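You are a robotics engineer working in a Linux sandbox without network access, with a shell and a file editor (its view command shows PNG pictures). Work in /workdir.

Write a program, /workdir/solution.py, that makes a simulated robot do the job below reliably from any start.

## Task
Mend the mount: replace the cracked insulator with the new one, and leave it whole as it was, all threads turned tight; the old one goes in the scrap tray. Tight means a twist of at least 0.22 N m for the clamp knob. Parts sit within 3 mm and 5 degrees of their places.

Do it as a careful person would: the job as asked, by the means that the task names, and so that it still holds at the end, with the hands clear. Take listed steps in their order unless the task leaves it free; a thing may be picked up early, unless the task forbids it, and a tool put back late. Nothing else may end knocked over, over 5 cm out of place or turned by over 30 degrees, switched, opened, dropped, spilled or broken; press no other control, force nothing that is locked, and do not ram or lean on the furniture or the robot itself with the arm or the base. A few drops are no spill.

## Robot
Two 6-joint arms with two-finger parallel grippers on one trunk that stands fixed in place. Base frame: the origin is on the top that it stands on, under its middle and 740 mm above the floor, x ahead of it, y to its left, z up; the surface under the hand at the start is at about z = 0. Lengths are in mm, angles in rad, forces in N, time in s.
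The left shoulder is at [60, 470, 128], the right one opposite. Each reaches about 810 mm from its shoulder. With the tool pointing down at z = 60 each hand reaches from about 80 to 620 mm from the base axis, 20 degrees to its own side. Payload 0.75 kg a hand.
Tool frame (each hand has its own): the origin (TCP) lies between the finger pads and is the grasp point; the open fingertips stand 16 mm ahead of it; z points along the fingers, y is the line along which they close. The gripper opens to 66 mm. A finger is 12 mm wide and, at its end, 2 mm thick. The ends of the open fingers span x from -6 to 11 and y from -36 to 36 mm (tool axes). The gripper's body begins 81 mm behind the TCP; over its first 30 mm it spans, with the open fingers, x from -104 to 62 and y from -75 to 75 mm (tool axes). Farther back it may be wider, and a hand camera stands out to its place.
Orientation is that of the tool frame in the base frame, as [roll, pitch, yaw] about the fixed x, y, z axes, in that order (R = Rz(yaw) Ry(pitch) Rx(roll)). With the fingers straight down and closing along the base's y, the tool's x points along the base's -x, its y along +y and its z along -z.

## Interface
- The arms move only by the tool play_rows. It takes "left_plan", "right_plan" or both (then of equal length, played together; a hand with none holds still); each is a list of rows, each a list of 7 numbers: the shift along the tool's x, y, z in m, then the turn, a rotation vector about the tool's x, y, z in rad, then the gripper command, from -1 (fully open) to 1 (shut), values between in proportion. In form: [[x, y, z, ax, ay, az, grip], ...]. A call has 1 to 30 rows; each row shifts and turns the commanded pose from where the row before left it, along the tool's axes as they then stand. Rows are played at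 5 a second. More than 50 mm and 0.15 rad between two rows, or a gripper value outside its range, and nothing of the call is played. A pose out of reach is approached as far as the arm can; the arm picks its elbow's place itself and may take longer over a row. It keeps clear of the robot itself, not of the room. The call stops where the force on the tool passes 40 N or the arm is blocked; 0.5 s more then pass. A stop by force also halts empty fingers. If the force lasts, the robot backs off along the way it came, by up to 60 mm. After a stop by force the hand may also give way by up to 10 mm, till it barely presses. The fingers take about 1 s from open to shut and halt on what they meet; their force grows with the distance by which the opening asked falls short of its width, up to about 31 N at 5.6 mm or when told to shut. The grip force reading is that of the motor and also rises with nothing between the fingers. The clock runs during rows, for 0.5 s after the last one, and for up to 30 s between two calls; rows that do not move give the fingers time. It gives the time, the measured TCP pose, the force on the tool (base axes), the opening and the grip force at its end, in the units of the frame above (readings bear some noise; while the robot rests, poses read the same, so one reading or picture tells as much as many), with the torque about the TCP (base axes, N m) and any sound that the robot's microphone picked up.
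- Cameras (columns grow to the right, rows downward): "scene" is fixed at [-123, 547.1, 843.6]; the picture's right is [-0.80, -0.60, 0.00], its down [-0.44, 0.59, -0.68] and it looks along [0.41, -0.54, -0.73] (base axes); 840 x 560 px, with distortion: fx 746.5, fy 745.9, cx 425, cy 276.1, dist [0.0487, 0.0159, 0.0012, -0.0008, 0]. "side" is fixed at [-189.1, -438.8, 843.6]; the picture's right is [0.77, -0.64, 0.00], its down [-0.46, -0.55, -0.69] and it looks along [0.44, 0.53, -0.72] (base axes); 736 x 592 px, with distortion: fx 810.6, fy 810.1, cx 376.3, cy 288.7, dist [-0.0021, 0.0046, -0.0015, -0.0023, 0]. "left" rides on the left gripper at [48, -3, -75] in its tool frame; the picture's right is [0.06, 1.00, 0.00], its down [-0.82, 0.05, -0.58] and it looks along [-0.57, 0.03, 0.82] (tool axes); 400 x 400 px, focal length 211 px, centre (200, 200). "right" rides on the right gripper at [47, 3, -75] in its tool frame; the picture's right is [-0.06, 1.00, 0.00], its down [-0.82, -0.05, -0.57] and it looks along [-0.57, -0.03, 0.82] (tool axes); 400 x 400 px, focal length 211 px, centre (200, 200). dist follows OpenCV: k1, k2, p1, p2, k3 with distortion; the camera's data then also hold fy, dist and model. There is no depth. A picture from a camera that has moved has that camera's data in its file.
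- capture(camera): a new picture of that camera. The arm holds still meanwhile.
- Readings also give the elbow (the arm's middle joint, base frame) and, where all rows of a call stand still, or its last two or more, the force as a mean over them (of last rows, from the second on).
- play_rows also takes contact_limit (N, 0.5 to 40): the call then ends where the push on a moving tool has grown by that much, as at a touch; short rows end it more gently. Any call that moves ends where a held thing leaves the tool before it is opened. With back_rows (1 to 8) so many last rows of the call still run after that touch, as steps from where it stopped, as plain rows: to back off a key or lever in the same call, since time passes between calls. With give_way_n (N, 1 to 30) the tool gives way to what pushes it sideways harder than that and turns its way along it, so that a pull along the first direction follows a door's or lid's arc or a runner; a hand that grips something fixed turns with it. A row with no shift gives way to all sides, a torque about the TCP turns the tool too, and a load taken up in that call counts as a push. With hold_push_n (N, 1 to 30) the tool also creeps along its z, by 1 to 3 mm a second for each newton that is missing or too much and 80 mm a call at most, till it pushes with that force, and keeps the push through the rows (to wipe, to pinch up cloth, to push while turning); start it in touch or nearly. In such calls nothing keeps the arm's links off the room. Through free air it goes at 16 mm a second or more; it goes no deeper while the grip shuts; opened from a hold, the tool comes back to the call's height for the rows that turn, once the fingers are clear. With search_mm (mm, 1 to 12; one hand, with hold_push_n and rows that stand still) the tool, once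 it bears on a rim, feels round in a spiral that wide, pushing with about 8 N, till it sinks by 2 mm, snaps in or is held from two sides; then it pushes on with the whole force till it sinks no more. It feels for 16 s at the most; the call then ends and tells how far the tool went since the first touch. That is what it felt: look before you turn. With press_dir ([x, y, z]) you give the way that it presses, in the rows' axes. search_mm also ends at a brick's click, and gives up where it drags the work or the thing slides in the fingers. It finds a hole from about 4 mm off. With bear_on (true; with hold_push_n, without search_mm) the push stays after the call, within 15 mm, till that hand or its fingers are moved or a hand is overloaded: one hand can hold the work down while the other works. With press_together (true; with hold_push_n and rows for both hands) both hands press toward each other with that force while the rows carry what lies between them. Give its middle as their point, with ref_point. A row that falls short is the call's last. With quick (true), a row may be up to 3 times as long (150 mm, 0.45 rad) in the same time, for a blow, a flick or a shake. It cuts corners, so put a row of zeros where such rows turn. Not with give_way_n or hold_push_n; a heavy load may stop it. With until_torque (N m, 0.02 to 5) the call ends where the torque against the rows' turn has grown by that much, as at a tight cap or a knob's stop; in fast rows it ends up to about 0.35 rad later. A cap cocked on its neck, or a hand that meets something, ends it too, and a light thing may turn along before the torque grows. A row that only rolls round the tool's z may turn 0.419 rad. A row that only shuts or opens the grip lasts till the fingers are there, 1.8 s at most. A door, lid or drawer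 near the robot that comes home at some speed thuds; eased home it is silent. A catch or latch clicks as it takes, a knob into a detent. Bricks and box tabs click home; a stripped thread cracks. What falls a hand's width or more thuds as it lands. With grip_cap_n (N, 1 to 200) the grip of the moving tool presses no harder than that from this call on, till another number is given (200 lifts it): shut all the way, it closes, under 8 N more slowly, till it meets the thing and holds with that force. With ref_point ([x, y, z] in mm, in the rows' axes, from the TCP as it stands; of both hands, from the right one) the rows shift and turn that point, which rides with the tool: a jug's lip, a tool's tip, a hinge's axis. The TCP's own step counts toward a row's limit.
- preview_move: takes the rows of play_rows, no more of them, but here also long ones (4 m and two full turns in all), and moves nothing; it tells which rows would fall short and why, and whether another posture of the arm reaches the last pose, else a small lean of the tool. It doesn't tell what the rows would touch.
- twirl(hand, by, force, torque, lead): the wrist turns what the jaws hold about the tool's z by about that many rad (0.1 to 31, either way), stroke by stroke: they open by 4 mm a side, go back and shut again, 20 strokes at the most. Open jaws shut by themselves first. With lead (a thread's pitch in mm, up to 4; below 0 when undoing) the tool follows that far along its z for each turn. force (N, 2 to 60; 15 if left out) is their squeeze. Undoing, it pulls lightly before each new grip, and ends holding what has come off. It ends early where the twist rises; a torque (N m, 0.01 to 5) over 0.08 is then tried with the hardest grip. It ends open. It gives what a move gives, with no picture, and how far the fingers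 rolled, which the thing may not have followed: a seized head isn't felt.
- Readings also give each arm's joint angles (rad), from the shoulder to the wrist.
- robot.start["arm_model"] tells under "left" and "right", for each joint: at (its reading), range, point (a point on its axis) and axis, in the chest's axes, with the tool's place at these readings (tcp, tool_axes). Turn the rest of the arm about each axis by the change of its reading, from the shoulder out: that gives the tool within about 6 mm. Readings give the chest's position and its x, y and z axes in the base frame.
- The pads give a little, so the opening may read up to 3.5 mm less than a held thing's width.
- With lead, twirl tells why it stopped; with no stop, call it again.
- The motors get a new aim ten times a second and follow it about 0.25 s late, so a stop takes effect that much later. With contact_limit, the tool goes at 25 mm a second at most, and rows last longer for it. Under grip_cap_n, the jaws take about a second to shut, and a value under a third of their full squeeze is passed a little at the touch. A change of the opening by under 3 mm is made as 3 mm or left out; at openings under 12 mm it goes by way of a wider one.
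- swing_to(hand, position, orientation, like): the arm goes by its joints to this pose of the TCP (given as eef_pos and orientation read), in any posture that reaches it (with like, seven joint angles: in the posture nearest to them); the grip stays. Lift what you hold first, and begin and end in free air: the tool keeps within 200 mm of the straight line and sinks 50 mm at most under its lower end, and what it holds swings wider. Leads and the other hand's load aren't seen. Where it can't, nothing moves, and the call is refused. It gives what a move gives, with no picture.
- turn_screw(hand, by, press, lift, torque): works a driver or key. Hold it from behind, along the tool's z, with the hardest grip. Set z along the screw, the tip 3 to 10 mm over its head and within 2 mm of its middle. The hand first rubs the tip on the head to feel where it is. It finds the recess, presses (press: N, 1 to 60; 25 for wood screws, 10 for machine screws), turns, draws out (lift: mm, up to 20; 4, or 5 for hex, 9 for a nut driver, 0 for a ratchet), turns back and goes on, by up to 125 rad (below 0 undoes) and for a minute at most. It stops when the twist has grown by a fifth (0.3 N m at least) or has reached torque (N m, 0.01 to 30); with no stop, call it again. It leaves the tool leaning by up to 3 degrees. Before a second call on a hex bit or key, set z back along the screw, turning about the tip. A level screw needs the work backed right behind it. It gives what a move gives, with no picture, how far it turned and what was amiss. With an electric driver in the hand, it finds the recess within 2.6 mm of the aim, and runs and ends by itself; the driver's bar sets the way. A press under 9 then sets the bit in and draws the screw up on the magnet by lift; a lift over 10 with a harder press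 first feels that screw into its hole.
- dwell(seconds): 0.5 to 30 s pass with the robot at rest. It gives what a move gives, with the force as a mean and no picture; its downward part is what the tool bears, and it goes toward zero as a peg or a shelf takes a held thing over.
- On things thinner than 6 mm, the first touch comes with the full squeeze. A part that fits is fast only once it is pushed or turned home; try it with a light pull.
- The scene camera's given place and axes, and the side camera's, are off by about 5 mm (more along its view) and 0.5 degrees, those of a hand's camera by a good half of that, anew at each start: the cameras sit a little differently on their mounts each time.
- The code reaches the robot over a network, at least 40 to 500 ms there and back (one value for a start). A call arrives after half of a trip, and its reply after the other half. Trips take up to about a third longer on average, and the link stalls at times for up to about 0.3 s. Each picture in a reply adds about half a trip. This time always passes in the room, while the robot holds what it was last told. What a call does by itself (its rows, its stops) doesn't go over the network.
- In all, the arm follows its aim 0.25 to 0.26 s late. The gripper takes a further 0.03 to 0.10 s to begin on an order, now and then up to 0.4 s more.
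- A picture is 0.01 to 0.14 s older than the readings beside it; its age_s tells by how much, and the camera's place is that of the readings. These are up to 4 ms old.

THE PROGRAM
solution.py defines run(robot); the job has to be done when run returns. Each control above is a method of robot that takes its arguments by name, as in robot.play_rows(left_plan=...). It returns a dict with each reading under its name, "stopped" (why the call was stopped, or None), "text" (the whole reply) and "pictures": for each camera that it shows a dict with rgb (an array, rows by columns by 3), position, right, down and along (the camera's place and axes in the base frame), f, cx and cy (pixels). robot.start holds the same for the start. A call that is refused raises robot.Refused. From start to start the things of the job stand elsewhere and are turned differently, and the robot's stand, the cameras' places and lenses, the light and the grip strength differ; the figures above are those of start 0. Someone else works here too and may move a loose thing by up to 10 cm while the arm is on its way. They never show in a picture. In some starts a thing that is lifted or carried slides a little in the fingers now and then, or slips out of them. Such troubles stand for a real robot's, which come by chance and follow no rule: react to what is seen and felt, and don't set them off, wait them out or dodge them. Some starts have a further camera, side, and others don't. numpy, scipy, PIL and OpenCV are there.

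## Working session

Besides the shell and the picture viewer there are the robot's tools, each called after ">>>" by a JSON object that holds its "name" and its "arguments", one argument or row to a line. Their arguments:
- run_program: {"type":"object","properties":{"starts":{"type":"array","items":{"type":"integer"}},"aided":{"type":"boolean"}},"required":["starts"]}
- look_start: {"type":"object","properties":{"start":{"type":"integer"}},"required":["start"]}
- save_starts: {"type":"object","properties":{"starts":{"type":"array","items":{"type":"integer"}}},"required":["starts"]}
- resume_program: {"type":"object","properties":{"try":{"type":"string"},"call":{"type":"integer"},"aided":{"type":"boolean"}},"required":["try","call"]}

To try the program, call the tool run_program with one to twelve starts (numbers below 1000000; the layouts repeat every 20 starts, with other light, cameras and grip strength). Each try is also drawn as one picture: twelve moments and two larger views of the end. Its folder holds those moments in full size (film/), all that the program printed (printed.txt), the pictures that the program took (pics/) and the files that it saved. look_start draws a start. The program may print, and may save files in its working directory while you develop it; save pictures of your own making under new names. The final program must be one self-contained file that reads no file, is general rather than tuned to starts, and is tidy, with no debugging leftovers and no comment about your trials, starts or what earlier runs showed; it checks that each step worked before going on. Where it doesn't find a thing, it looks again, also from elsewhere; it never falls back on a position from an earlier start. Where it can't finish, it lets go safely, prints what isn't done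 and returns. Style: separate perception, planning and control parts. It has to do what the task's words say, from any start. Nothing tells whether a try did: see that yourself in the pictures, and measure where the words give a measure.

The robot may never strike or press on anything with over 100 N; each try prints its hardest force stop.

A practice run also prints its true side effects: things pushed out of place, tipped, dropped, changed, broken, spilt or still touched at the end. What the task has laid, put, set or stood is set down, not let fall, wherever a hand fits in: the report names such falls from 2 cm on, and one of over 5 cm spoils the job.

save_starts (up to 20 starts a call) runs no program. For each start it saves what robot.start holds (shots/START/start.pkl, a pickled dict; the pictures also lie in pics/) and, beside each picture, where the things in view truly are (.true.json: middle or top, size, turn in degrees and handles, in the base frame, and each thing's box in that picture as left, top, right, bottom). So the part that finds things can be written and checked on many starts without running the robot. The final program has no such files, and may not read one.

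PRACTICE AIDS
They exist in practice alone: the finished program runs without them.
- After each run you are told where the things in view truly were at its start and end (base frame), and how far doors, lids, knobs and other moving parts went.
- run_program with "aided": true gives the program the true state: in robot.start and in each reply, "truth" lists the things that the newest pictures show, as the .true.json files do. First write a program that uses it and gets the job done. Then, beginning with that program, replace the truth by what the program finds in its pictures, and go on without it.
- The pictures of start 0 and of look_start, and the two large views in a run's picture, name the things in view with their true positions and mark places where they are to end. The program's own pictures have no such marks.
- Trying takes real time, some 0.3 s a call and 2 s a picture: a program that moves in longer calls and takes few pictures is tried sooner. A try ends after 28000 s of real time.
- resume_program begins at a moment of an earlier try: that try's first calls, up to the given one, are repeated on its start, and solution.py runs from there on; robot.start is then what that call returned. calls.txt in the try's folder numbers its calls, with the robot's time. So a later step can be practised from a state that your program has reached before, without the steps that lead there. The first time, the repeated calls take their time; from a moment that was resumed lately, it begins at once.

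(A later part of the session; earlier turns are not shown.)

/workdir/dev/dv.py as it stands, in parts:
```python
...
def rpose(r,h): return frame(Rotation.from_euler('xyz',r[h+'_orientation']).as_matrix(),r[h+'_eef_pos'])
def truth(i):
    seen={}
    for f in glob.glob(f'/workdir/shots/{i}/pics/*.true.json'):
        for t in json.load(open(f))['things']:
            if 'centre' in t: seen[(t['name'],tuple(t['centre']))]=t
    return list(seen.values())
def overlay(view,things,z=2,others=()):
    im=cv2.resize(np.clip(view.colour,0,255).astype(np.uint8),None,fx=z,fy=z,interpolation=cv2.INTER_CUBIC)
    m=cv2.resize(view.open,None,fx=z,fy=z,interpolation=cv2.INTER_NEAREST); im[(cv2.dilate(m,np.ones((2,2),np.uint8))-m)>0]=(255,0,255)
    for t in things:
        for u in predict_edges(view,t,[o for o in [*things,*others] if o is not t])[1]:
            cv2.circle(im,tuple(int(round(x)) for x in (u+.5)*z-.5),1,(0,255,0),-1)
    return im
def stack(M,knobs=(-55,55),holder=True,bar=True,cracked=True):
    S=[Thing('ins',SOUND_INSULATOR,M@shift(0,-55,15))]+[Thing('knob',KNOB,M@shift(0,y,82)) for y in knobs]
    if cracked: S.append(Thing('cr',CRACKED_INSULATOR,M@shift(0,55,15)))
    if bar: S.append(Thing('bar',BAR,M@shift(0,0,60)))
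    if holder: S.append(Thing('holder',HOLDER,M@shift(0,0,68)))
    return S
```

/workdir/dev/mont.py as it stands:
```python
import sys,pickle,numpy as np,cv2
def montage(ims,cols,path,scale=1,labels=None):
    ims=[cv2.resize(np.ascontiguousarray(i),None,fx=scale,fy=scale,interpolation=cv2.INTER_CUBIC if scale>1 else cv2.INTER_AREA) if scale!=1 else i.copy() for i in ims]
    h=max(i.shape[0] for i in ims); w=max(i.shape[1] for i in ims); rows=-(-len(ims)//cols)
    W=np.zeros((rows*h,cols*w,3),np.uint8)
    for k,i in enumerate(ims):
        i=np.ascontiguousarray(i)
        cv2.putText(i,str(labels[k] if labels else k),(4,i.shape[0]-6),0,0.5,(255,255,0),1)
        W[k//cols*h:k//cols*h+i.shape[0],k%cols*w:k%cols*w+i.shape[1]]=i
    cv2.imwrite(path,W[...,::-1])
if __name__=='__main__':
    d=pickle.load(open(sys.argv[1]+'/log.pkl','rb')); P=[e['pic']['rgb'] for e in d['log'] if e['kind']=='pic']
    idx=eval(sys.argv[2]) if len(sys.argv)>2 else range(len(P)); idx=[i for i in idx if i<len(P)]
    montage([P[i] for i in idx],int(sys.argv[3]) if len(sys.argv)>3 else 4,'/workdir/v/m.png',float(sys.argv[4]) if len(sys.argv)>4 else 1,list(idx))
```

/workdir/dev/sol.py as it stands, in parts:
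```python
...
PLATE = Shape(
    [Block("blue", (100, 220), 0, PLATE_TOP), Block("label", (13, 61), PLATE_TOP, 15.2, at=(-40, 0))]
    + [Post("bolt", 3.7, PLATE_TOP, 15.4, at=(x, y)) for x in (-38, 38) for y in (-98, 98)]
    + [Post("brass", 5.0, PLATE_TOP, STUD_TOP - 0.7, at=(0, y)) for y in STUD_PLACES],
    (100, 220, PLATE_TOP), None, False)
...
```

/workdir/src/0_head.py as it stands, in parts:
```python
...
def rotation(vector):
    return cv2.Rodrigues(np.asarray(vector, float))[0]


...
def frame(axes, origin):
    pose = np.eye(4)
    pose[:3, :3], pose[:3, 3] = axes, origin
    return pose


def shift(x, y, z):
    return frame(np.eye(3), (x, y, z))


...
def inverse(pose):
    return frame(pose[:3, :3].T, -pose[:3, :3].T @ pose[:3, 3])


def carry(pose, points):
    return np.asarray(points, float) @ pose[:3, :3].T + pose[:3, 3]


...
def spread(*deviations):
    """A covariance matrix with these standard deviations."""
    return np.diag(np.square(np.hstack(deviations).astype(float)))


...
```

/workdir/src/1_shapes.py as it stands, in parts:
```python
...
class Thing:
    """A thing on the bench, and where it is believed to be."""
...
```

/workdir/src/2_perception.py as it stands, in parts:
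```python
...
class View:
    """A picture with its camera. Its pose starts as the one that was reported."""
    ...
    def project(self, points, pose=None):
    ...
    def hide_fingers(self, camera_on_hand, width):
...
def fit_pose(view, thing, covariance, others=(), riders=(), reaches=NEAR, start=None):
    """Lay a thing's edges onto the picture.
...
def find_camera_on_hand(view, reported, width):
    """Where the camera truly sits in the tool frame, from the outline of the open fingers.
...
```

```bash
cd /workdir; cat dev/lib0.py dev/vis0.py; cat solution.py
```

```text
import numpy as np, pickle
from scipy.spatial.transform import Rotation as Rot
def rv(v): return Rot.from_rotvec(v).as_matrix()
def lg(R): return Rot.from_matrix(R).as_rotvec()
def mk(R,p):
    T=np.eye(4); T[:3,:3]=R; T[:3,3]=p; return T
def pose(r,h): return mk(Rot.from_euler('xyz',r[h+'_orientation']).as_matrix(),r[h+'_eef_pos'])
DOWN=np.diag([-1.,1,-1])
def down(p,yaw=0,pitch=0): return mk(rv([0,0,yaw])@DOWN@rv([0,pitch,0]),p)
class Chain:
    def __init__(s,start,h):
        m=start['arm_model'][h]; k=[0,1,3,4,5,6]
        s.at=np.array(m['at'])[k]; s.pt=np.array(m['point'])[k]+[0,0,128.]; ax=np.array(m['axis'])[k]; s.ax=ax/np.linalg.norm(ax,axis=1)[:,None]
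        s.range=np.array(m['range'])[k]
        u,_,v=np.linalg.svd(np.array(m['tool_axes']).T); s.T0=mk(u@v,np.array(m['tcp'])+[0,0,128.])
    def fk(s,q,full=False):
        T=np.eye(4); A=[];P=[]
        for a,p,d in zip(s.ax,s.pt,q-s.at):
            A.append(T[:3,:3]@a); P.append(T[:3,:3]@p+T[:3,3])
            R=rv(a*d); T=T@mk(R,p-R@p)
        T=T@s.T0
        return (T,np.array(A),np.array(P)) if full else T
    def jac(s,q):
        T,A,P=s.fk(q,True); return T,np.vstack([np.cross(A,T[:3,3]-P).T,A.T])
    def ik(s,G,q):
        q=np.array(q,float)
        for _ in range(40):
            T,J=s.jac(q); e=np.r_[G[:3,3]-T[:3,3],lg(G[:3,:3]@T[:3,:3].T)]
            if np.abs(e[:3]).max()<1e-3 and np.abs(e[3:]).max()<1e-5: break
            d=np.linalg.lstsq(J,e,rcond=None)[0]; q+=d*min(1,0.3/np.abs(d).max())
        return q
def joints(r,h): return np.array(r[h+'_joint angles'])[[0,1,3,4,5,6]]
class Arm:
    def __init__(s,robot,h,log):
        s.robot=robot; s.h=h; s.r=robot.start; s.cmd=pose(s.r,h); s.grip=-1; s.ch=Chain(robot.start,h) if 'arm_model' in robot.start else None; s.log=log
    def rows(s,G,step=25,ang=0.12):
        D=np.linalg.inv(s.cmd)@G; w=lg(D[:3,:3]); n=int(max(1,np.ceil(np.linalg.norm(D[:3,3])/step),np.ceil(np.linalg.norm(w)/ang)))
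        return [[*(rv(w*i/n).T@D[:3,3]/n/1000),*(w/n),s.grip] for i in range(n)]
    def go(s,G,step=25,ang=0.12,still=1,**kw):
        rows=s.rows(G,step,ang)+[[0]*6+[s.grip]]*still
        while rows:
            s.r=s.robot.play_rows(**{s.h+'_plan':[[float(x) for x in r] for r in rows[:30]]},**kw); rows=rows[30:]
            if s.r['stopped']: print('STOPPED',s.r['stopped']); break
        s.cmd=G.copy()
        s.log.append(dict(kind='move',h=s.h,cmd=G.copy(),r={k:v for k,v in s.r.items() if k!='pictures'}))
        return s.r
    def setgrip(s,g,n=4,**kw):
        s.grip=g; s.r=s.robot.play_rows(**{s.h+'_plan':[[0]*6+[g]]*n},**kw); return s.r
    @property
    def T(s): return pose(s.r,s.h)
    def settle(s,G,n=2):
        for _ in range(n):
            T=s.T; C=s.cmd.copy(); C[:3,3]+=G[:3,3]-T[:3,3]; C[:3,:3]=G[:3,:3]@T[:3,:3].T@C[:3,:3]; s.go(C)
    def snap(s,cam=None,tag=''):
        c=s.robot.capture(camera=cam or s.h); p=c['pictures'][cam or s.h]
        s.log.append(dict(kind='pic',h=s.h,cam=cam or s.h,pic=p,r={k:v for k,v in s.r.items() if k!='pictures'},truth=c.get('truth'),tag=tag)); return p
    def show(s,tag=''):
        r=s.r;h=s.h; print(tag,r['time'],r[h+'_eef_pos'],r[h+'_orientation'],r[h+'_wrist_force'],r[h+'_width'],r[h+'_grip_force'],r['stopped'])
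from lib0 import *
import cv2
from scipy import ndimage as ndi
def inv(T): return mk(T[:3,:3].T,-T[:3,:3].T@T[:3,3])
def app(T,P): return np.asarray(P)@T[:3,:3].T+T[:3,3]
def tr(x,y,z): return mk(np.eye(3),[x,y,z])
def campose(p):
    u,_,v=np.linalg.svd(np.array([p['right'],p['down'],p['along']]).T); return mk(u@v,p['position'])
def pix(p,Y):
    z=np.maximum(Y[...,2],1e-3); x=Y[...,0]/z; y=Y[...,1]/z
    if 'dist' in p:
        k1,k2,p1,p2,k3=p['dist']; r=x*x+y*y; g=1+k1*r+k2*r*r+k3*r**3
        x,y=x*g+2*p1*x*y+p2*(r+2*x*x),y*g+p1*(r+2*y*y)+2*p2*x*y
    return np.stack([p['f']*x+p['cx']-.5,p.get('fy',p['f'])*y+p['cy']-.5],-1)
class Box:
    def __init__(s,lo,hi,mat): s.lo=np.array(lo,float); s.hi=np.array(hi,float); s.mat=mat
    def hit(s,o,d):
        with np.errstate(divide='ignore',invalid='ignore'):
            a=(s.lo-o)/d; b=(s.hi-o)/d
        t0=np.minimum(a,b).max(-1); t1=np.maximum(a,b).min(-1)
        return np.where((t0<t1)&(t0>0),t0,np.inf)
    def edges(s,eye,step):
        P=[];Tn=[]
        seen=lambda k,side: eye[k]>s.hi[k] if side else eye[k]<s.lo[k]
        for k in range(3):
            i,j=(k+1)%3,(k+2)%3
            for a in (0,1):
                for b in (0,1):
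                    if seen(i,a)==seen(j,b): continue
                    n=max(1,int((s.hi[k]-s.lo[k])/step)); p=np.zeros((n,3))
                    p[:,k]=s.lo[k]+(np.arange(n)+.5)/n*(s.hi[k]-s.lo[k]); p[:,i]=(s.lo,s.hi)[a][i]; p[:,j]=(s.lo,s.hi)[b][j]
                    P.append(p); Tn.append(np.tile(np.eye(3)[k],(n,1)))
        return np.vstack(P),np.vstack(Tn),(s.lo+s.hi)/2
class Cyl:
    def __init__(s,x,y,r,z0,z1,mat): s.c=np.array([x,y],float); s.r=r; s.z0=z0; s.z1=z1; s.mat=mat
    def hit(s,o,d):
        e=o[:2]-s.c; a=(d[...,:2]**2).sum(-1)+1e-12; b=d[...,:2]@e; disc=b*b-a*(e@e-s.r**2); q=np.sqrt(np.maximum(disc,0))
        with np.errstate(divide='ignore',invalid='ignore'):
            za=(s.z0-o[2])/d[...,2]; zb=(s.z1-o[2])/d[...,2]
        t0=np.maximum((-b-q)/a,np.minimum(za,zb)); t1=np.minimum((-b+q)/a,np.maximum(za,zb))
        return np.where((disc>0)&(t0<t1)&(t0>0),t0,np.inf)
    def edges(s,eye,step):
        n=max(12,int(6.28*s.r/step)); a=np.arange(n)*2*np.pi/n; u=np.c_[np.cos(a),np.sin(a)]; e=eye[:2]-s.c
        facing=u@e>s.r; z=np.where(facing==(eye[2]>s.z1),s.z0,s.z1)
        P=[np.c_[s.c+s.r*u,z]]; Tn=[np.c_[-u[:,1],u[:,0],0*a]]
        D=np.linalg.norm(e); m=int((s.z1-s.z0)/step)
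        if D>s.r*1.2 and m:
            for sg in (-1,1):
                b=np.arctan2(e[1],e[0])+sg*np.arccos(s.r/D)
                P.append(np.c_[np.tile(s.c+s.r*np.array([np.cos(b),np.sin(b)]),(m,1)),s.z0+(np.arange(m)+.5)/m*(s.z1-s.z0)]); Tn.append(np.tile([0,0,1.],(m,1)))
        return np.vstack(P),np.vstack(Tn),np.r_[s.c,(s.z0+s.z1)/2]
def mount(full=True):
    S=[Box([-50,-110,0],[50,110,15],'blue'),Box([-46.5,-30.5,15],[-33.5,30.5,15.2],'label')]
    S+=[Cyl(x,y,3.7,15,15.4,'bolt') for x in (-38,38) for y in (-98,98)]
    if full:
        for y in (-55,55): S+=[Cyl(0,y,20.5,15,60,'ins'),Cyl(0,y,17.6,92,106,'knob'),Cyl(0,y,10,82,92,'neck')]
        S+=[Box([-15,-85,60],[15,85,68],'copper'),Box([-21,-75,68],[21,75,82],'alu'),Box([-21,-20,82],[-16,20,90],'lug'),Box([16,-20,82],[21,20,90],'lug')]
    return S
def cast(S,o,d):
    t=np.array([s.hit(o,d) for s in S]); return t.min(0),np.where(np.isfinite(t.min(0)),t.argmin(0),-1)
def feats(rgb):
    I=cv2.GaussianBlur(rgb.astype(np.float32),(0,0),0.6); s=I.sum(-1)+30
    return dict(I=I,blue=(I[...,2]-I[...,0])/s,copper=(I[...,0]-I[...,2])/s,dark=-np.log(s/3)/3)
def samp(A,uv): return cv2.remap(A,uv[...,0].astype(np.float32),uv[...,1].astype(np.float32),cv2.INTER_LINEAR,borderMode=cv2.BORDER_REPLICATE)
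RULE={'blue':('blue',1),'label':('blue',-1),'bolt':('blue',-1),'copper':('copper',1),'knob':('dark',1)}
def measure(p,F,S,C,rng,step=3,use=None):
    eye=C[:3,3]; Ci=inv(C); out=[]
    for k,s in enumerate(S):
        if s.mat not in (use or RULE): continue
        P,Tn,c=s.edges(eye,step); t,_=cast(S,eye,P-eye); ok=t>1-0.8/np.linalg.norm(P-eye,axis=1)
        uv=pix(p,app(Ci,P)); d=pix(p,app(Ci,P+0.1*Tn))-uv; n=np.c_[d[:,1],-d[:,0]]; n/=np.linalg.norm(n,axis=1)[:,None]+1e-9
        n*=np.sign(((uv-pix(p,app(Ci,c)))*n).sum(1))[:,None]
        ok&=(uv>4).all(1)&(uv<np.array(p['rgb'].shape[1::-1])-5).all(1)
        P,uv,n=P[ok],uv[ok],n[ok]
        if not len(P): continue
        ts=np.arange(-rng-1,rng+1.01,.5); f,sg=RULE[s.mat]; prof=sg*samp(F[f],uv[:,None]+ts[:,None]*n[:,None])
        g=prof[:,:-4]-prof[:,4:]; i=(g*(1-0.3*(ts[2:-2]/rng)**2)).argmax(1); ar=np.arange(len(P)); off=ts[2:-2][i]; good=g[ar,i]>0.05
        e=uv+off[:,None]*n; ts=np.arange(-2.5,2.51,.25); col=samp(F['I'],e[:,None]+ts[:,None]*n[:,None])
        a=col[:,:2].mean(1); b=col[:,-2:].mean(1); m=np.clip(((col-b[:,None])*(a-b)[:,None]).sum(-1)/(((a-b)**2).sum(-1)[:,None]+1),-.1,1.1)
        e=e+((m[:,1:]+m[:,:-1]).sum(1)*.125-2.5)[:,None]*n
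        good&=(b.max(1)>45)&(np.linalg.norm(a-b,axis=1)>15)
        out.append((P[good],e[good],n[good],np.full(good.sum(),k)))
    return [np.concatenate(x) for x in zip(*out)]
def step6(T,x,c): return T@tr(*c)@mk(rv(x[3:]),x[:3])@tr(*-np.array(c))
def fit(p,S,C,rngs=(12,8,5,3,2,2),use=None):
    F=feats(p['rgb'])
    for rng in rngs:
        P,e,n,k=measure(p,F,S,C,rng,use=use); M=inv(C)
        res=lambda M:((pix(p,app(M,P))-e)*n).sum(1)
        for it in range(4):
            r=res(M); sc=np.array([1,1,1,.01,.01,.01]); J=np.array([(res(step6(M,d*sc*.01,[0,0,40]))-r)/.01 for d in np.eye(6)]).T
            w=1/(1+(r/(rng*.2))**2); H=J.T@(J*w[:,None])+np.eye(6)*.02*rng; M=step6(M,-np.linalg.solve(H,J.T@(w*r))*sc,[0,0,40])
        C=inv(M)
    return C,res(M),e,k
def coarse(p,S,C):
    F=feats(p['rgb']); b=(F['blue']>0.12).astype(np.float32)[::2,::2]; v,u=np.mgrid[0:400:2,0:400:2]
    d=np.stack([(u+.5-p['cx'])/p['f'],(v+.5-p['cy'])/p['f'],1+0.*u],-1)@C[:3,:3].T; _,k=cast(S,C[:3,3],d); m=(k==0).astype(np.float32)
    m=m-cv2.GaussianBlur(m,(0,0),6); sc=cv2.matchTemplate(cv2.copyMakeBorder(b,20,20,20,20,0),m,cv2.TM_CCORR); y,x=np.unravel_index(sc.argmax(),sc.shape)
    c=np.array([u[k==0].mean(),v[k==0].mean()]); a=np.r_[(c-200)/p['f'],1]; b=np.r_[(c+2*np.array([x-20,y-20])-200)/p['f'],1]
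    return C@mk(rv(np.cross(b,a)/np.linalg.norm(a)/np.linalg.norm(b)),[0,0,0])
def draw(p,S,C,z=2,e=None):
    im=cv2.resize(p['rgb'],None,fx=z,fy=z,interpolation=cv2.INTER_CUBIC)
    for s in S:
        P,_,_=s.edges(C[:3,3],2); t,_=cast(S,C[:3,3],P-C[:3,3])
        for u in (pix(p,app(inv(C),P[t>0.99]))+.5)*z-.5:
            if 0<=u[0]<im.shape[1]-1 and 0<=u[1]<im.shape[0]-1: im[int(round(u[1])),int(round(u[0]))]=0,255,0
    return im
FG=np.array([13.69,14.93,7.36,2.69,-2.14,-14.55,2.91])
def outline(g,w,n=10):
    xo,yo,xa,ya,xb,xi,yi=g; P=[];Tn=[]
    for sg in (-1,1):
        V=np.array([[xo,w/2+yo,-14],[xa,w/2+ya,16],[xb,w/2,16],[xb,w/2,16],[xi,w/2+yi,-24]]); V[:,1]*=sg
        A=np.array([xa,sg*w/2,16])
        for a,b,lo,hi in ((V[1],V[0],.1,.8),(A,V[2],.2,.8),(V[3],V[4],.08,.9)):
            t=np.linspace(lo,hi,n)[:,None]; P.append(a+(b-a)*t); Tn.append(np.tile(b-a,(n,1)))
    return np.vstack(P),np.vstack(Tn)
def fedges(p,X,w):
    P,Tn=outline(FG,w); uv=pix(p,app(inv(X),P)); d=pix(p,app(inv(X),P+.01*Tn))-uv; n=np.c_[d[:,1],-d[:,0]]; n/=np.linalg.norm(n,axis=1)[:,None]
    c=pix(p,app(inv(X),np.array([[3,np.sign(y)*(w/2+2),0] for y in P[:,1]]))); n*=np.sign(((uv-c)*n).sum(1))[:,None]
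    return uv,n
def fingercal(p,X0,w):
    from scipy.optimize import least_squares
    G=cv2.GaussianBlur(p['rgb'].astype(np.float32).mean(2),(0,0),.6); D=np.log(G+15); uv,n=fedges(p,X0,w); E=[]
    for half in (slice(0,30),slice(30,60)):
        sh=np.mgrid[-20:21,-20:21].reshape(2,-1).T; u=uv[half][None]+sh[:,None]
        sc=np.minimum(samp(D,u+2*n[half])-samp(D,u-2*n[half]),0.8).sum(1); u=uv[half]+sh[sc.argmax()]; nn=n[half]
        ts=np.arange(-7,7.01,.5); pr=samp(D,u[:,None]+ts[:,None]*nn[:,None]); gr=pr[:,4:]-pr[:,:-4]; e=u+ts[2:-2][gr.argmax(1)][:,None]*nn
        ts=np.arange(-2.5,2.51,.25); col=samp(G,e[:,None]+ts[:,None]*nn[:,None]); a=col[:,:2].mean(1)[:,None]; b=col[:,-2:].mean(1)[:,None]; m=np.clip((col-b)/(a-b),-.1,1.1)
        E.append(e+((m[:,1:]+m[:,:-1]).sum(1)*.125-2.5)[:,None]*nn)
    E=np.vstack(E); XX=lambda d:X0@mk(rv(d[3:]*.01),d[:3])
    def res(d):
        uv,n=fedges(p,XX(d),w); return np.r_[((E-uv)*n).sum(1)/.6,d[:3]/2.5,d[3:]/.4]
    o=least_squares(res,np.zeros(6),loss='soft_l1'); return XX(o.x),o.x,np.median(abs(o.fun[:60]))*.6
f_=lambda v,p=1:' '.join(f'{x:6.{p}f}' for x in v)
class Eye(Arm):
    dp=np.zeros(3); dR=np.eye(3); X=None
    def cal(s):
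        p=s.snap(); s.X,d,m=fingercal(p,inv(s.T)@campose(p),s.r[s.h+'_width']); print('fingercal',f_(d,2),m); return p
    def true(s): T=s.T; return mk(s.dR@T[:3,:3],T[:3,3]+s.dp)
    def toread(s,G): return mk(s.dR.T@G[:3,:3],G[:3,3]-s.dp)
    def fix(s,M,S,p=None,first=False,tag=''):
        p=p or s.snap(tag=tag); C=inv(M)@s.true()@s.X
        C,r,_,_=fit(p,S,coarse(p,S,C)) if first else fit(p,S,C,(8,5,3,2,2))
        Tt=M@C@inv(s.X); T=s.T; s.dp=Tt[:3,3]-T[:3,3]; s.dR=Tt[:3,:3]@T[:3,:3].T; s.log[-1].update(C=C,X=s.X)
        print('fix',tag,f_(Tt[:3,3]),'| dp',f_(s.dp),'| dw',f_(np.degrees(lg(s.dR)),2),len(r),'%.2f'%np.median(abs(r)))
    def to(s,G,n=0,**kw):
        G=s.toread(G); s.go(G,**kw); s.settle(G,n)
    def nudge(s,G,**kw):
        T=s.true(); C=s.cmd.copy(); C[:3,3]+=G[:3,3]-T[:3,3]; C[:3,:3]=s.dR.T@G[:3,:3]@s.T[:3,:3].T@C[:3,:3]; s.go(C,**kw)
    def err(s,G,tag=''):
        T=s.true(); print('err',tag,f_(T[:3,3]-G[:3,3]),f_(np.degrees(lg(T[:3,:3]@G[:3,:3].T)),2),s.r[s.h+'_wrist_force'],s.r[s.h+'_width'],s.r['stopped'])
    def twirl(s,**kw):
        s.r=s.robot.twirl(hand=s.h,**kw); s.cmd=s.T
        print('TWIRL',kw,{k:v for k,v in s.r.items() if k not in('text','pictures','truth') and not k.startswith(('chest','right' if s.h=='left' else 'left'))})
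def tell(c,names):
    print('   truth',[(t['name'][:8],t['centre'],t['yaw'],t['tilt']) for t in (c or []) if 'centre' in t and any(n in t['name'] for n in names)])
def roll(A,ang,grip,dz=0,step=0.4,pre=0,post=0,**kw):
    n=int(np.ceil(abs(ang)/step)); rows=[[0]*6+[grip]]*pre+[[0,0,-dz/n/1000,0,0,-ang/n,grip]]*n+[[0]*6+[grip]]*post
    A.grip=grip; A.r=A.robot.play_rows(**{A.h+'_plan':rows},**kw); A.cmd=A.cmd@mk(rv([0,0,-ang]),[0,0,-dz])
def gw(w): return float(np.clip(1-w/33.,-1,1))
BAND=np.array([2,10,3,2,3.5,3])*1e-3
class Hand(Eye):
    b=np.zeros(6); q=None
    def upd(s):
        q=s.ch.ik(s.T,joints(s.r,s.h)); lag=s.ch.ik(s.cmd,q)-q
        s.b=np.clip(s.b,lag-BAND,lag+BAND)
        if s.q is not None: s.b=np.where(abs(q-s.q)>.004,lag-BAND*np.sign(q-s.q),s.b)
        s.q=q
    def aim(s,G,**kw):
        if s.q is None: s.upd()
        G=s.toread(G); g=s.q.copy(); T=s.T; w=lg(G[:3,:3]@T[:3,:3].T)
        for t in (.25,.5,.75,1): g=s.ch.ik(mk(rv(w*t)@T[:3,:3],T[:3,3]+t*(G[:3,3]-T[:3,3])),g)
        s.go(s.ch.fk(g+s.b+BAND*np.clip((g-s.q)/.002,-1,1)),**kw)
        if s.r['stopped']: s.cmd=s.T
        s.upd()
    def reach(s,G,tol=.5,ztol=1.5,n=5,tag='',**kw):
        for i in range(n):
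            s.aim(G,**kw); e=s.true()[:3,3]-G[:3,3]
            if np.hypot(*e[:2])<tol and abs(e[2])<ztol: break
        s.err(G,f'{tag} n={i+1}')
import sys; sys.path.insert(0,'/workdir/dev')
from vis0 import *
def run(robot):
    log=[]
    L=Hand(robot,'left',log); R=Hand(robot,'right',log)
    M=np.array([t['centre'] for t in robot.start['truth'] if t['name']=='copper feed bar'][0]); M[2]=0; m=M; M=tr(*M); S=mount()
    def drop(*mats,y=None):
        S[:]=[s for s in S if not (s.mat in mats and (y is None or s.c[1]==y))]
    def put(A,x,y,z,yaw,w):
        A.aim(down([x,y,A.true()[2,3]],yaw)); A.aim(down([x,y,z+15],yaw)); A.snap(); G=down([x,y,z-2],yaw); A.aim(G,step=4,still=2); A.err(G,'put')
        A.setgrip(gw(w),3); A.setgrip(-1,2); A.aim(down([x,y,z+40],yaw),step=10); A.snap(); tell(log[-1]['truth'],['knob','holder','bar','insul']); A.aim(down([x,y,150],yaw))
    try:
        R.go(down([250,-380,280]))
        for A,y,sg in ((L,55,1),(R,-55,-1)):
            A.go(down(m+[-20,y,200])); p=A.cal(); A.fix(M,S,p,True); y0=-1.9
            G=down(m+[0,y,135],y0); A.reach(G); A.fix(M,S)
            for k in range(12):
                G=down(m+[0,y,104+.9*k],y0); A.reach(G,tol=1,ztol=2,step=10); z0=A.true()[2,3]
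                roll(A,3.8,1,pre=4,post=0); 
                if k>5:
                    C=A.cmd.copy(); A.upd(); T=A.true(); A.aim(tr(0,0,8)@T,step=8,still=2); A.err(T,'pull')
                    if A.true()[2,3]>T[2,3]+4: break
                    A.go(C); A.b=np.zeros(6)
                roll(A,-3.8,gw(50),pre=3); A.upd()
            print('strokes',k+1); h=A.true()[2,3]
            A.aim(down(m+[0,y,150],1.9)); A.aim(down(m+[0,y,150],0)); A.snap()
            put(A,170,y*2.2,22,0,50); drop('knob','neck',y=y)
            A.go(down([200,sg*330,250]))
        R.aim(down([230,-200,200]))
        for name,z,px in (('holder',86.5,150),('bar',77.5,390)):
            A=L; yaw=-np.pi/2
            A.aim(down(m+[0,60,200],yaw)); A.fix(M,S)
            G=down(m+[0,0,130],yaw); A.reach(G); A.fix(M,S)
            G=down(m+[0,0,z],yaw); A.reach(G,step=10); A.fix(M,S); A.reach(G); A.setgrip(1,5); A.err(G,'shut'); A.snap()
            for dz in (10,20,30,45,70):
                G=down(m+[0,0,z+dz],yaw); A.aim(G,step=4); A.err(G,'lift'); A.snap(); tell(log[-1]['truth'],[name])
            put(A,px,0 if name=='holder' else 120,z-(68 if name=='holder' else 60),yaw,60)
            drop(*(('alu','lug') if name=='holder' else ('copper',)))
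        G=down(m+[0,55,130],yaw); A.reach(G); A.fix(M,S)
        G=down(m+[0,55,58],yaw); A.reach(G,step=10); A.fix(M,S); A.reach(G); A.setgrip(1,5); A.err(G,'shut'); A.snap()
        for dz in (20,40,60,80,110):
            G=down(m+[0,55,58+dz],yaw); A.aim(G,step=4); A.err(G,'lift'); A.snap(); tell(log[-1]['truth'],['crack'])
        put(A,330,260,43,yaw,60); drop('ins',y=55)
        for p,yaw in (([0,70,130],-1.57),([-30,55,130],0),([-60,0,110],0)): A.aim(down(m+p,yaw)); A.fix(M,S)
        A.snap('scene')
    finally:
        pickle.dump(dict(log=log,start=robot.start),open('log.pkl','wb'))
```

```bash
cd /workdir; ls shots/0 shots/0/pics; cat shots/0/pics/*scene.true.json | head -c 3500; cat > dev/m0.py <<'E'
from dv import *
import sys
ims=[];lab=[]
for i in eval(sys.argv[1]):
    s=pickle.load(open(f'/workdir/shots/{i}/start.pkl','rb'))
    ims.append(s['pictures']['scene']['rgb']); lab.append(f"{i} {list(s['pictures'])}")
montage(ims,int(sys.argv[2]),'/workdir/v/m.png',float(sys.argv[3]),lab)
E
python dev/m0.py "range(12)" 3 0.7
```

```text
shots/0:
pics
start.pkl

shots/0/pics:
000_left.json
000_left.png
000_left.true.json
000_right.json
000_right.png
000_right.true.json
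000_scene.json
000_scene.png
000_scene.true.json
000_side.json
000_side.png
000_side.true.json
{"time_s": 0.0, "things": [{"name": "insulator", "centre": [173.0, 208.0, 23.0], "size": [41.0, 41.0, 45.0], "yaw": -57.0, "tilt": 0, "foot_top_z": [0.0, 45.0], "box": [377, 445, 411, 494]}, {"name": "insulator", "centre": [230.0, -5.0, 38.0], "size": [41.0, 41.0, 45.0], "yaw": -90.0, "tilt": 0, "foot_top_z": [15.0, 60.0], "box": [446, 321, 471, 352]}, {"name": "copper feed bar", "centre": [230.0, 50.0, 64.0], "size": [170.0, 30.0, 8.0], "yaw": -90.0, "tilt": 0, "foot_top_z": [60.0, 68.0], "box": [384, 374, 409, 393]}, {"name": "electrode holder", "centre": [230.0, 50.0, 79.0], "size": [150.0, 42.0, 22.0], "yaw": -90.0, "tilt": 0, "foot_top_z": [68.0, 90.0], "box": [385, 304, 477, 387]}, {"name": "clamp knob", "centre": [230.0, 105.0, 94.0], "size": [37.0, 37.0, 24.0], "yaw": -90.0, "tilt": 0, "foot_top_z": [82.0, 106.0], "box": [392, 340, 422, 370]}, {"name": "clamp knob", "centre": [230.0, -5.0, 94.0], "size": [37.0, 37.0, 24.0], "yaw": -90.0, "tilt": 0, "foot_top_z": [82.0, 106.0], "box": [443, 288, 471, 315]}, {"name": "cracked insulator", "centre": [230.0, 105.0, 38.0], "size": [41.0, 41.0, 45.0], "yaw": -90.0, "tilt": 0, "foot_top_z": [15.0, 60.0], "box": [392, 374, 424, 406]}, {"name": "scrap tray", "top": [339.0, -162.0, 4.0], "size": [144.0, 114.0], "yaw": -119.0}, {"name": "scrap tray", "centre": [339.0, -162.0, 18.0], "size": [150.0, 120.0, 35.0], "yaw": -119.0, "tilt": 0, "foot_top_z": [0.0, 35.0], "box": [398, 203, 513, 289]}, {"name": "leaflet", "centre": [454.0, 168.0, 133.0], "size": [420.0, 193.0, 265.0], "yaw": -90.0, "tilt": 0, "foot_top_z": [0.0, 265.0], "box": [23, 110, 400, 482]}]}
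```

View /workdir/v/m.png

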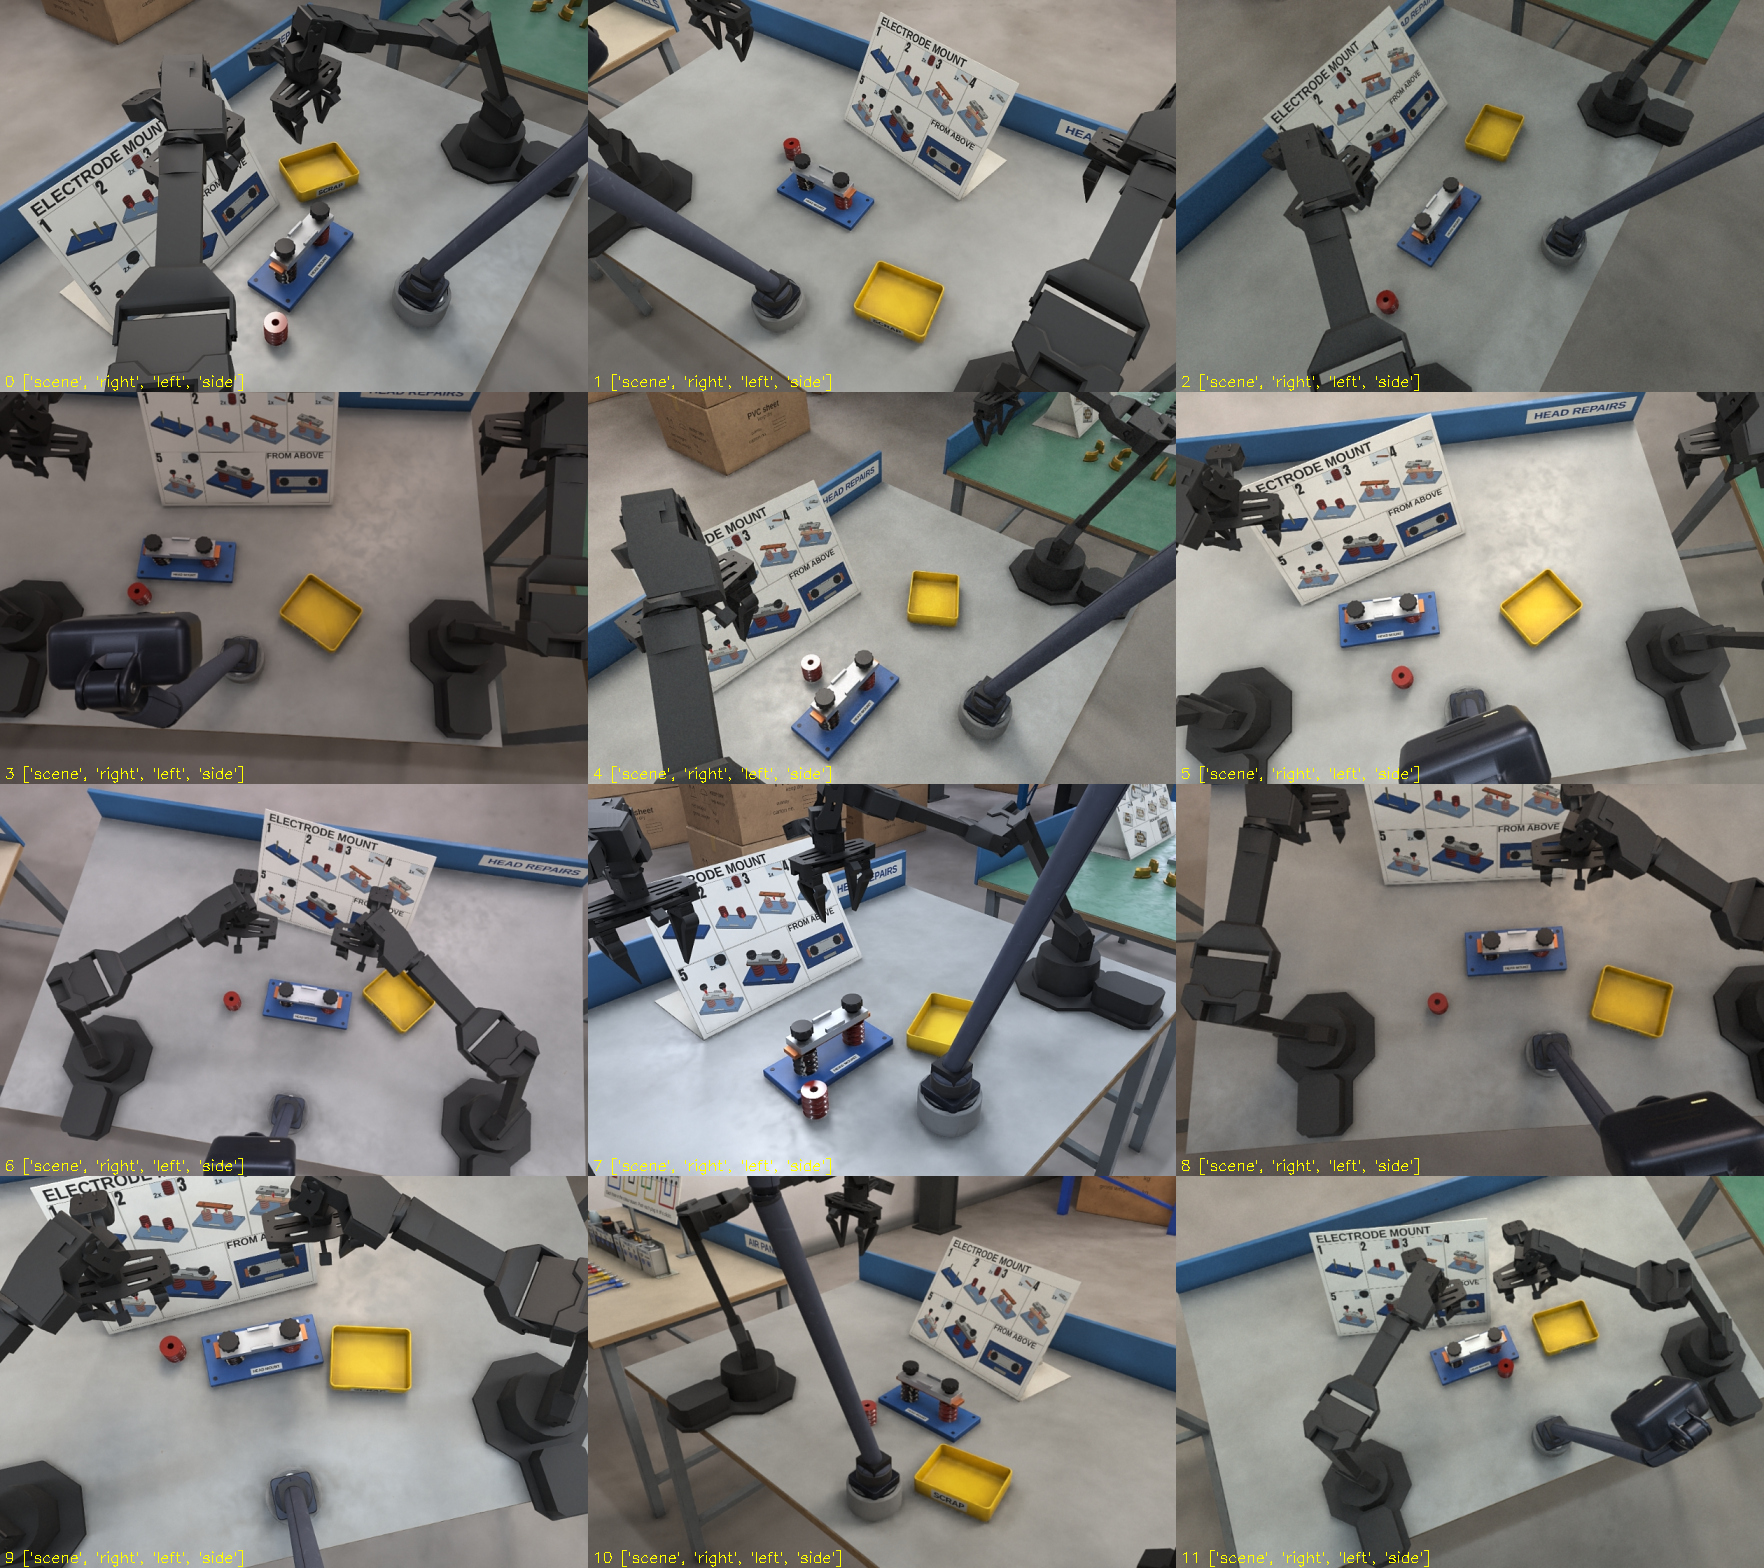

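View /workdir/start0/pics/000_scene.png

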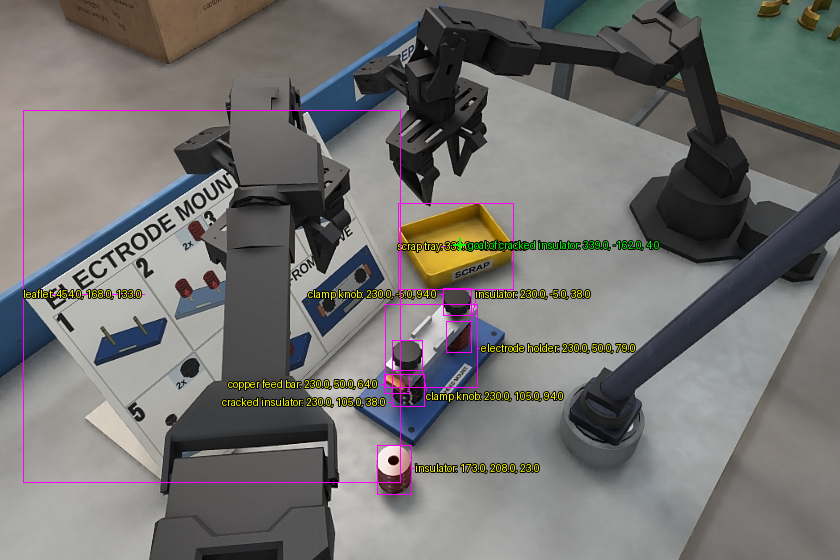

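```bash
cd /workdir; cat > dev/an7.py <<'E'
from dv import *
for i in range(40):
    T=truth(i); s=pickle.load(open(f'/workdir/shots/{i}/start.pkl','rb'))
    g=lambda n:[t for t in T if t['name']==n]
    bar=g('copper feed bar') or g('electrode holder'); sp=[t for t in g('insulator') if t['centre'][2]<30]
    tr=g('scrap tray'); lf=g('leaflet')
    print(i,'M',bar[0]['centre'][:2],'spare',sp[0]['centre'][:2] if sp else None,'tray',(tr[0]['centre'][:2],tr[0]['yaw']) if tr else None,'leaf',(lf[0]['centre'][:2],lf[0]['yaw']),'cam',np.round(s['pictures']['scene']['position']).astype(int),'side' in s['pictures'],'L',np.round(s['left_eef_pos']).astype(int),'R',np.round(s['right_eef_pos']).astype(int), set(t['name'] for t in T)-{'insulator','copper feed bar','electrode holder','clamp knob','cracked insulator','scrap tray','leaflet'})
E
python dev/an7.py; python - <<'E'
import pickle
s=pickle.load(open('/workdir/shots/0/start.pkl','rb')); print(s.keys()); print(s['arm_model']['left']); print({k:v for k,v in s['pictures']['left'].items() if k!='rgb'})
E
```

```text
0 M [230.0, 50.0] spare [173.0, 208.0] tray ([339.0, -162.0], -119.0) leaf ([454.0, 168.0], -90.0) cam [-123  547  844] True L [278 220 308] R [287 -43 255] set()
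dict_keys(['stopped', 'text', 'time', 'left_eef_pos', 'left_orientation', 'left_wrist_force', 'left_torque', 'left_width', 'left_grip_force', 'left_joint angles', 'left_elbow', 'right_eef_pos', 'right_orientation', 'right_wrist_force', 'right_torque', 'right_width', 'right_grip_force', 'right_joint angles', 'right_elbow', 'chest position', 'chest axes', 'pictures', 'arm_model'])
{'at': [0.85399, -0.05358, 0.00017, 1.36397, 0.0014, 1.84115, 0.85277], 'range': [[-3.05433, 3.05433], [-1.81514, 1.22173], [0.0, 0.0], [0.03491, 3.10669], [-3.05433, 3.05433], [-1.8326, 2.19911], [-3.05433, 3.05433]], 'point': [[60.0, 470.0, -48.0], [60.0, 470.0, 0.0], [60.0, 470.0, 0.0], [88.5, 437.3, 302.8], [215.5, 291.6, 354.3], [279.0, 218.7, 380.0], [278.2, 219.4, 275.3]], 'axis': [[0.0, 0.0, -1.0], [0.7539, 0.657, 0.0], [0.0, 0.0, 0.0], [0.7539, 0.657, 0.0], [-0.6349, 0.7285, -0.2574], [0.7541, 0.6567, -0.0013], [0.0076, -0.0067, 0.9999]], 'slides': [False, False, False, False, False, False, False], 'tcp': [277.5, 220.1, 180.3], 'tool_axes': [[-1.0, 0.0007, 0.0068], [0.0008, 1.0, 0.0067], [-0.0068, 0.0067, -1.0]]}
{'position': array([229.9, 216.5, 384.2]), 'right': array([-0.0587,  0.9982,  0.0072]), 'down': array([0.8208, 0.0442, 0.5696]), 'along': array([ 0.5682,  0.0393, -0.8219]), 'f': 210.7, 'cx': 200.0, 'cy': 200.0, 'age_s': 0.027}Traceback (most recent call last):
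  File "/workdir/dev/an7.py", line 7, in <module>
    print(i,'M',bar[0]['centre'][:2],'spare',sp[0]['centre'][:2] if sp else None,'tray',(tr[0]['centre'][:2],tr[0]['yaw']) if tr else None,'leaf',(lf[0]['centre'][:2],lf[0]['yaw']),'cam',np.round(s['pictures']['scene']['position']).astype(int),'side' in s['pictures'],'L',np.round(s['left_eef_pos']).astype(int),'R',np.round(s['right_eef_pos']).astype(int), set(t['name'] for t in T)-{'insulator','copper feed bar','electrode holder','clamp knob','cracked insulator','scrap tray','leaflet'})
                                                                                                                                                   ~~^^^
IndexError: list index out of range
```

```bash
cd /workdir; sed -i "s/(lf\[0\]\['centre'\]\[:2\],lf\[0\]\['yaw'\]),/(lf[0]['centre'][:2],lf[0]['yaw']) if lf else None,/" dev/an7.py; python dev/an7.py | sed 's/\.0//g'
```

```text
0 M [230, 50] spare [173, 208] tray ([339, -162], -119) leaf ([454, 168], -90) cam [-123  547  844] True L [278 220 308] R [287 -43 255] set()
1 M [280, 100] spare [352, 257] tray ([133, -198], -82) leaf None cam [-250 -410  874] True L [286 306 342] R [ 300 -470  326] set()
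2 M [280, 100] spare [258, 328] tray ([304, -197], -81) leaf ([572, -14], -89) cam [-36 427 902] True L [320 270 282] R [ 300 -470  327] set()
3 M [230, 150] spare [136, 242] tray None leaf ([482, 27], -87) cam [-199 -124 1042] True L [292 335 257] R [ 300 -470  326] set()
4 M [230, 150] spare [339, 143] tray ([251, -195], -59) leaf None cam [-118  466  822] True L [260 328 368] R [ 300 -470  326] set()
5 M [230, 150] spare [90, 129] tray ([204, -194], -59) leaf ([451, 176], -71) cam [-138    6 1059] True L [311 330 290] R [ 300 -470  326] set()
6 M [280, 0] spare [250, 192] tray ([332, -228], -128) leaf ([582, -28], -99) cam [-106  -47 1321] True L [320 152 256] R [ 334 -119  255] set()
7 M [230, 50] spare [154, 145] tray ([129, -157], -68) leaf ([542, -23], -88) cam [-349  494  625] True L [321 268 257] R [288 -34 255] set()
8 M [230, 50] spare [119, 227] tray ([98, -186], -111) leaf ([503, 126], -91) cam [ -81  150 1060] True L [397 409 257] R [288 -35 255] set()
9 M [280, 0] spare [313, 165] tray ([215, -196], -105) leaf ([481, 77], -87) cam [-19   3 982] True L [310 171 256] R [ 336 -112  256] set()
10 M [280, 100] spare [161, 177] tray None leaf ([591, 156], -101) cam [-492 -485  700] True L [310 365 327] R [ 301 -470  326] set()
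11 M [280, 100] spare [209, 40] tray ([260, -155], -93) leaf ([504, 199], -105) cam [-192  286 1326] True L [299 191 257] R [289 -28 255] set()
12 M [230, 50] spare [230, 204] tray ([85, -188], -80) leaf ([542, 33], -89) cam [-172   95 1344] True L [345 237 256] R [289 -27 255] set()
13 M [230, 50] spare [150, 115] tray ([162, -154], -116) leaf ([481, -45], -85) cam [-300  128 1259] True L [337 248 256] R [341 -97 256] set()
14 M [230, 50] spare [54, 194] tray ([189, -200], -101) leaf ([440, -52], -84) cam [-326 -551 1194] True L [389 326 257] R [346 -78 255] set()
15 M [280, 0] spare [259, 218] tray ([299, -201], -94) leaf ([514, -103], -90) cam [-146 -679 1080] True L [301 187 303] R [ 340 -102  255] set()
16 M [180, 100] spare [17, 242] tray ([121, -241], -63) leaf None cam [-523  408  838] True L [309 450 363] R [ 300 -470  326] set()
17 M [230, 50] spare [212, 207] tray ([112, -220], -78) leaf ([434, 178], -104) cam [-253 -343  920] True L [300 189 284] R [343 -90 255] set()
18 M [230, 50] spare [240, 213] tray ([87, -187], -91) leaf ([454, 107], -90) cam [-107    5 1022] True L [279 219 310] R [350 -58 254] set()
19 M [130, 50] spare [181, 272] tray None leaf None cam [-246 -258 1073] True L [347 367 257] R [ 300 -470  326] set()
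20 M [230, 50] spare [173, 208] tray ([339, -162], -119) leaf ([454, 168], -90) cam [ -83  -31 1036] True L [286 210 281] R [348 -68 255] set()
21 M [280, 100] spare [352, 257] tray ([133, -198], -82) leaf ([582, 2], -103) cam [ -34  -88 1045] True L [302 290 284] R [ 300 -470  326] set()
22 M [280, 100] spare [258, 328] tray ([304, -197], -81) leaf None cam [ -44   -6 1051] True L [305 288 347] R [ 301 -470  327] set()
23 M [230, 150] spare [136, 242] tray None leaf None cam [-376  -21 1404] True L [314 443 310] R [ 300 -470  326] set()
24 M [230, 150] spare [339, 143] tray ([251, -195], -59) leaf ([536, 87], -97) cam [-172  -94 1373] True L [319 348 281] R [ 300 -470  326] set()
25 M [230, 150] spare [90, 129] tray ([204, -194], -59) leaf ([451, 176], -71) cam [-177    7 1133] True L [335 484 313] R [ 300 -470  326] set()
26 M [280, 0] spare [250, 192] tray ([332, -228], -128) leaf ([582, -28], -99) cam [-36 -16 974] True L [311 170 256] R [ 338 -109  255] set()
27 M [230, 50] spare [154, 145] tray ([129, -157], -68) leaf ([542, -23], -88) cam [-60  74 980] True L [269 230 340] R [347 -73 254] set()
28 M [230, 50] spare [119, 227] tray None leaf ([503, 126], -91) cam [-274  239 1381] True L [272 227 333] R [ 300 -470  326] set()
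29 M [280, 0] spare [313, 165] tray ([215, -196], -105) leaf ([481, 77], -87) cam [-25 -75 980] True L [305 181 256] R [ 318 -155  256] set()
30 M [280, 100] spare [161, 177] tray ([137, -99], -79) leaf ([591, 156], -101) cam [-113   57  990] True L [398 421 257] R [289 -29 254] set()
31 M [280, 100] spare [209, 40] tray ([260, -155], -93) leaf ([504, 198], -105) cam [-265 -338  799] True L [339 246 257] R [283 -64 283] set()
32 M [230, 50] spare [230, 204] tray ([85, -188], -80) leaf ([542, 32], -89) cam [-136  460  836] True L [323 267 297] R [290 -21 255] set()
33 M [230, 50] spare [150, 115] tray ([162, -154], -116) leaf ([481, -45], -85) cam [-75 -21 967] True L [279 219 321] R [287 -43 256] set()
34 M [230, 50] spare [54, 194] tray ([189, -200], -100) leaf ([440, -52], -84) cam [-150  -40 1072] True L [311 281 304] R [ 300 -470  326] set()
35 M [280, 0] spare [259, 218] tray ([299, -201], -94) leaf ([514, -103], -90) cam [-32 -32 971] True L [326 140 256] R [ 338 -106  255] set()
36 M [180, 100] spare [17, 242] tray ([121, -241], -63) leaf ([462, 69], -74) cam [-140  149 1071] True L [309 332 342] R [ 300 -470  326] set()
37 M [230, 50] spare [212, 207] tray ([112, -220], -78) leaf ([434, 178], -104) cam [-200  669  718] True L [328 260 257] R [348 -67 254] set()
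38 M [230, 50] spare [240, 213] tray None leaf ([454, 107], -90) cam [-323  586 1178] True L [331 256 257] R [ 300 -470  326] set()
39 M [130, 50] spare [181, 272] tray None leaf ([375, -63], -73) cam [-220 -144 1071] True L [314 277 313] R [ 300 -470  326] set()
```

```bash
cd /workdir; cat > dev/t2.py <<'E'
from dv import *
d=pickle.load(open('/workdir/runs/009_start6/log.pkl','rb')); P=[e for e in d['log'] if e['kind']=='pic']; M=shift(280,0,0); plate=Thing('p',PLATE,M)
e=P[0]; v=View(e['pic']); T=rpose(e['r'],'left'); X,cov=find_camera_on_hand(v,inverse(T)@v.pose,66.1)
ims=[]
for i,tg in ((1,(0,55,95)),(33,(0,55,45)),(34,(0,55,45)),(42,(0,-55,40)),(44-1,(0,-55,40)),(2,None)):
    e=P[i]; v=View(e['pic']); T=rpose(e['r'],'left'); w=e['r']['left_width']; Tt=frame(rotation(np.radians([1.5,-.1,2.9]))@T[:3,:3],T[:3,3]+[3,4.2,2.2]); v.pose=Tt@X; v.hide_fingers(X,w)
    S=stack(M,(-55,55) if i<2 else (-55,) if i<5 else (),i<13,i<24,i<36)
    ft=fit_pose(v,plate,spread([3,3,2],[.015]*3),riders=S); v.pose=M@inverse(ft.pose)@v.pose
    if tg is None: c=np.array([200,200])
    else: c=v.project(carry(M,tg))
    z=4; im=overlay(v,S,z,[plate]); raw=cv2.resize(e['pic']['rgb'],None,fx=z,fy=z,interpolation=cv2.INTER_CUBIC); im=np.where((im==(0,255,0)).all(-1)[...,None],im,(255*(raw/255.)**.6).astype(np.uint8))
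    x,y=np.clip((c*z-300).astype(int),0,1000); ims.append(im[y:y+600,x:x+600]); print(i,ft.support,w,T[:3,3])
montage(ims,3,'/workdir/v/m.png')
E
python dev/t2.py
```

```text
1 0.9846153846153847 66.1 [278.6  50.9 131.4]
33 0.9109195402298851 66.1 [275.4  50.6  55.7]
34 0.8860294117647058 40.2 [276.9  51.5  55.4]
42 0.9828178694158075 66.1 [274.6  64.4 130.8]
43 0.9856115107913669 66.1 [244.9  50.1 128.5]
2 0.9623655913978495 36.0 [278.   51.7 152.6]
```

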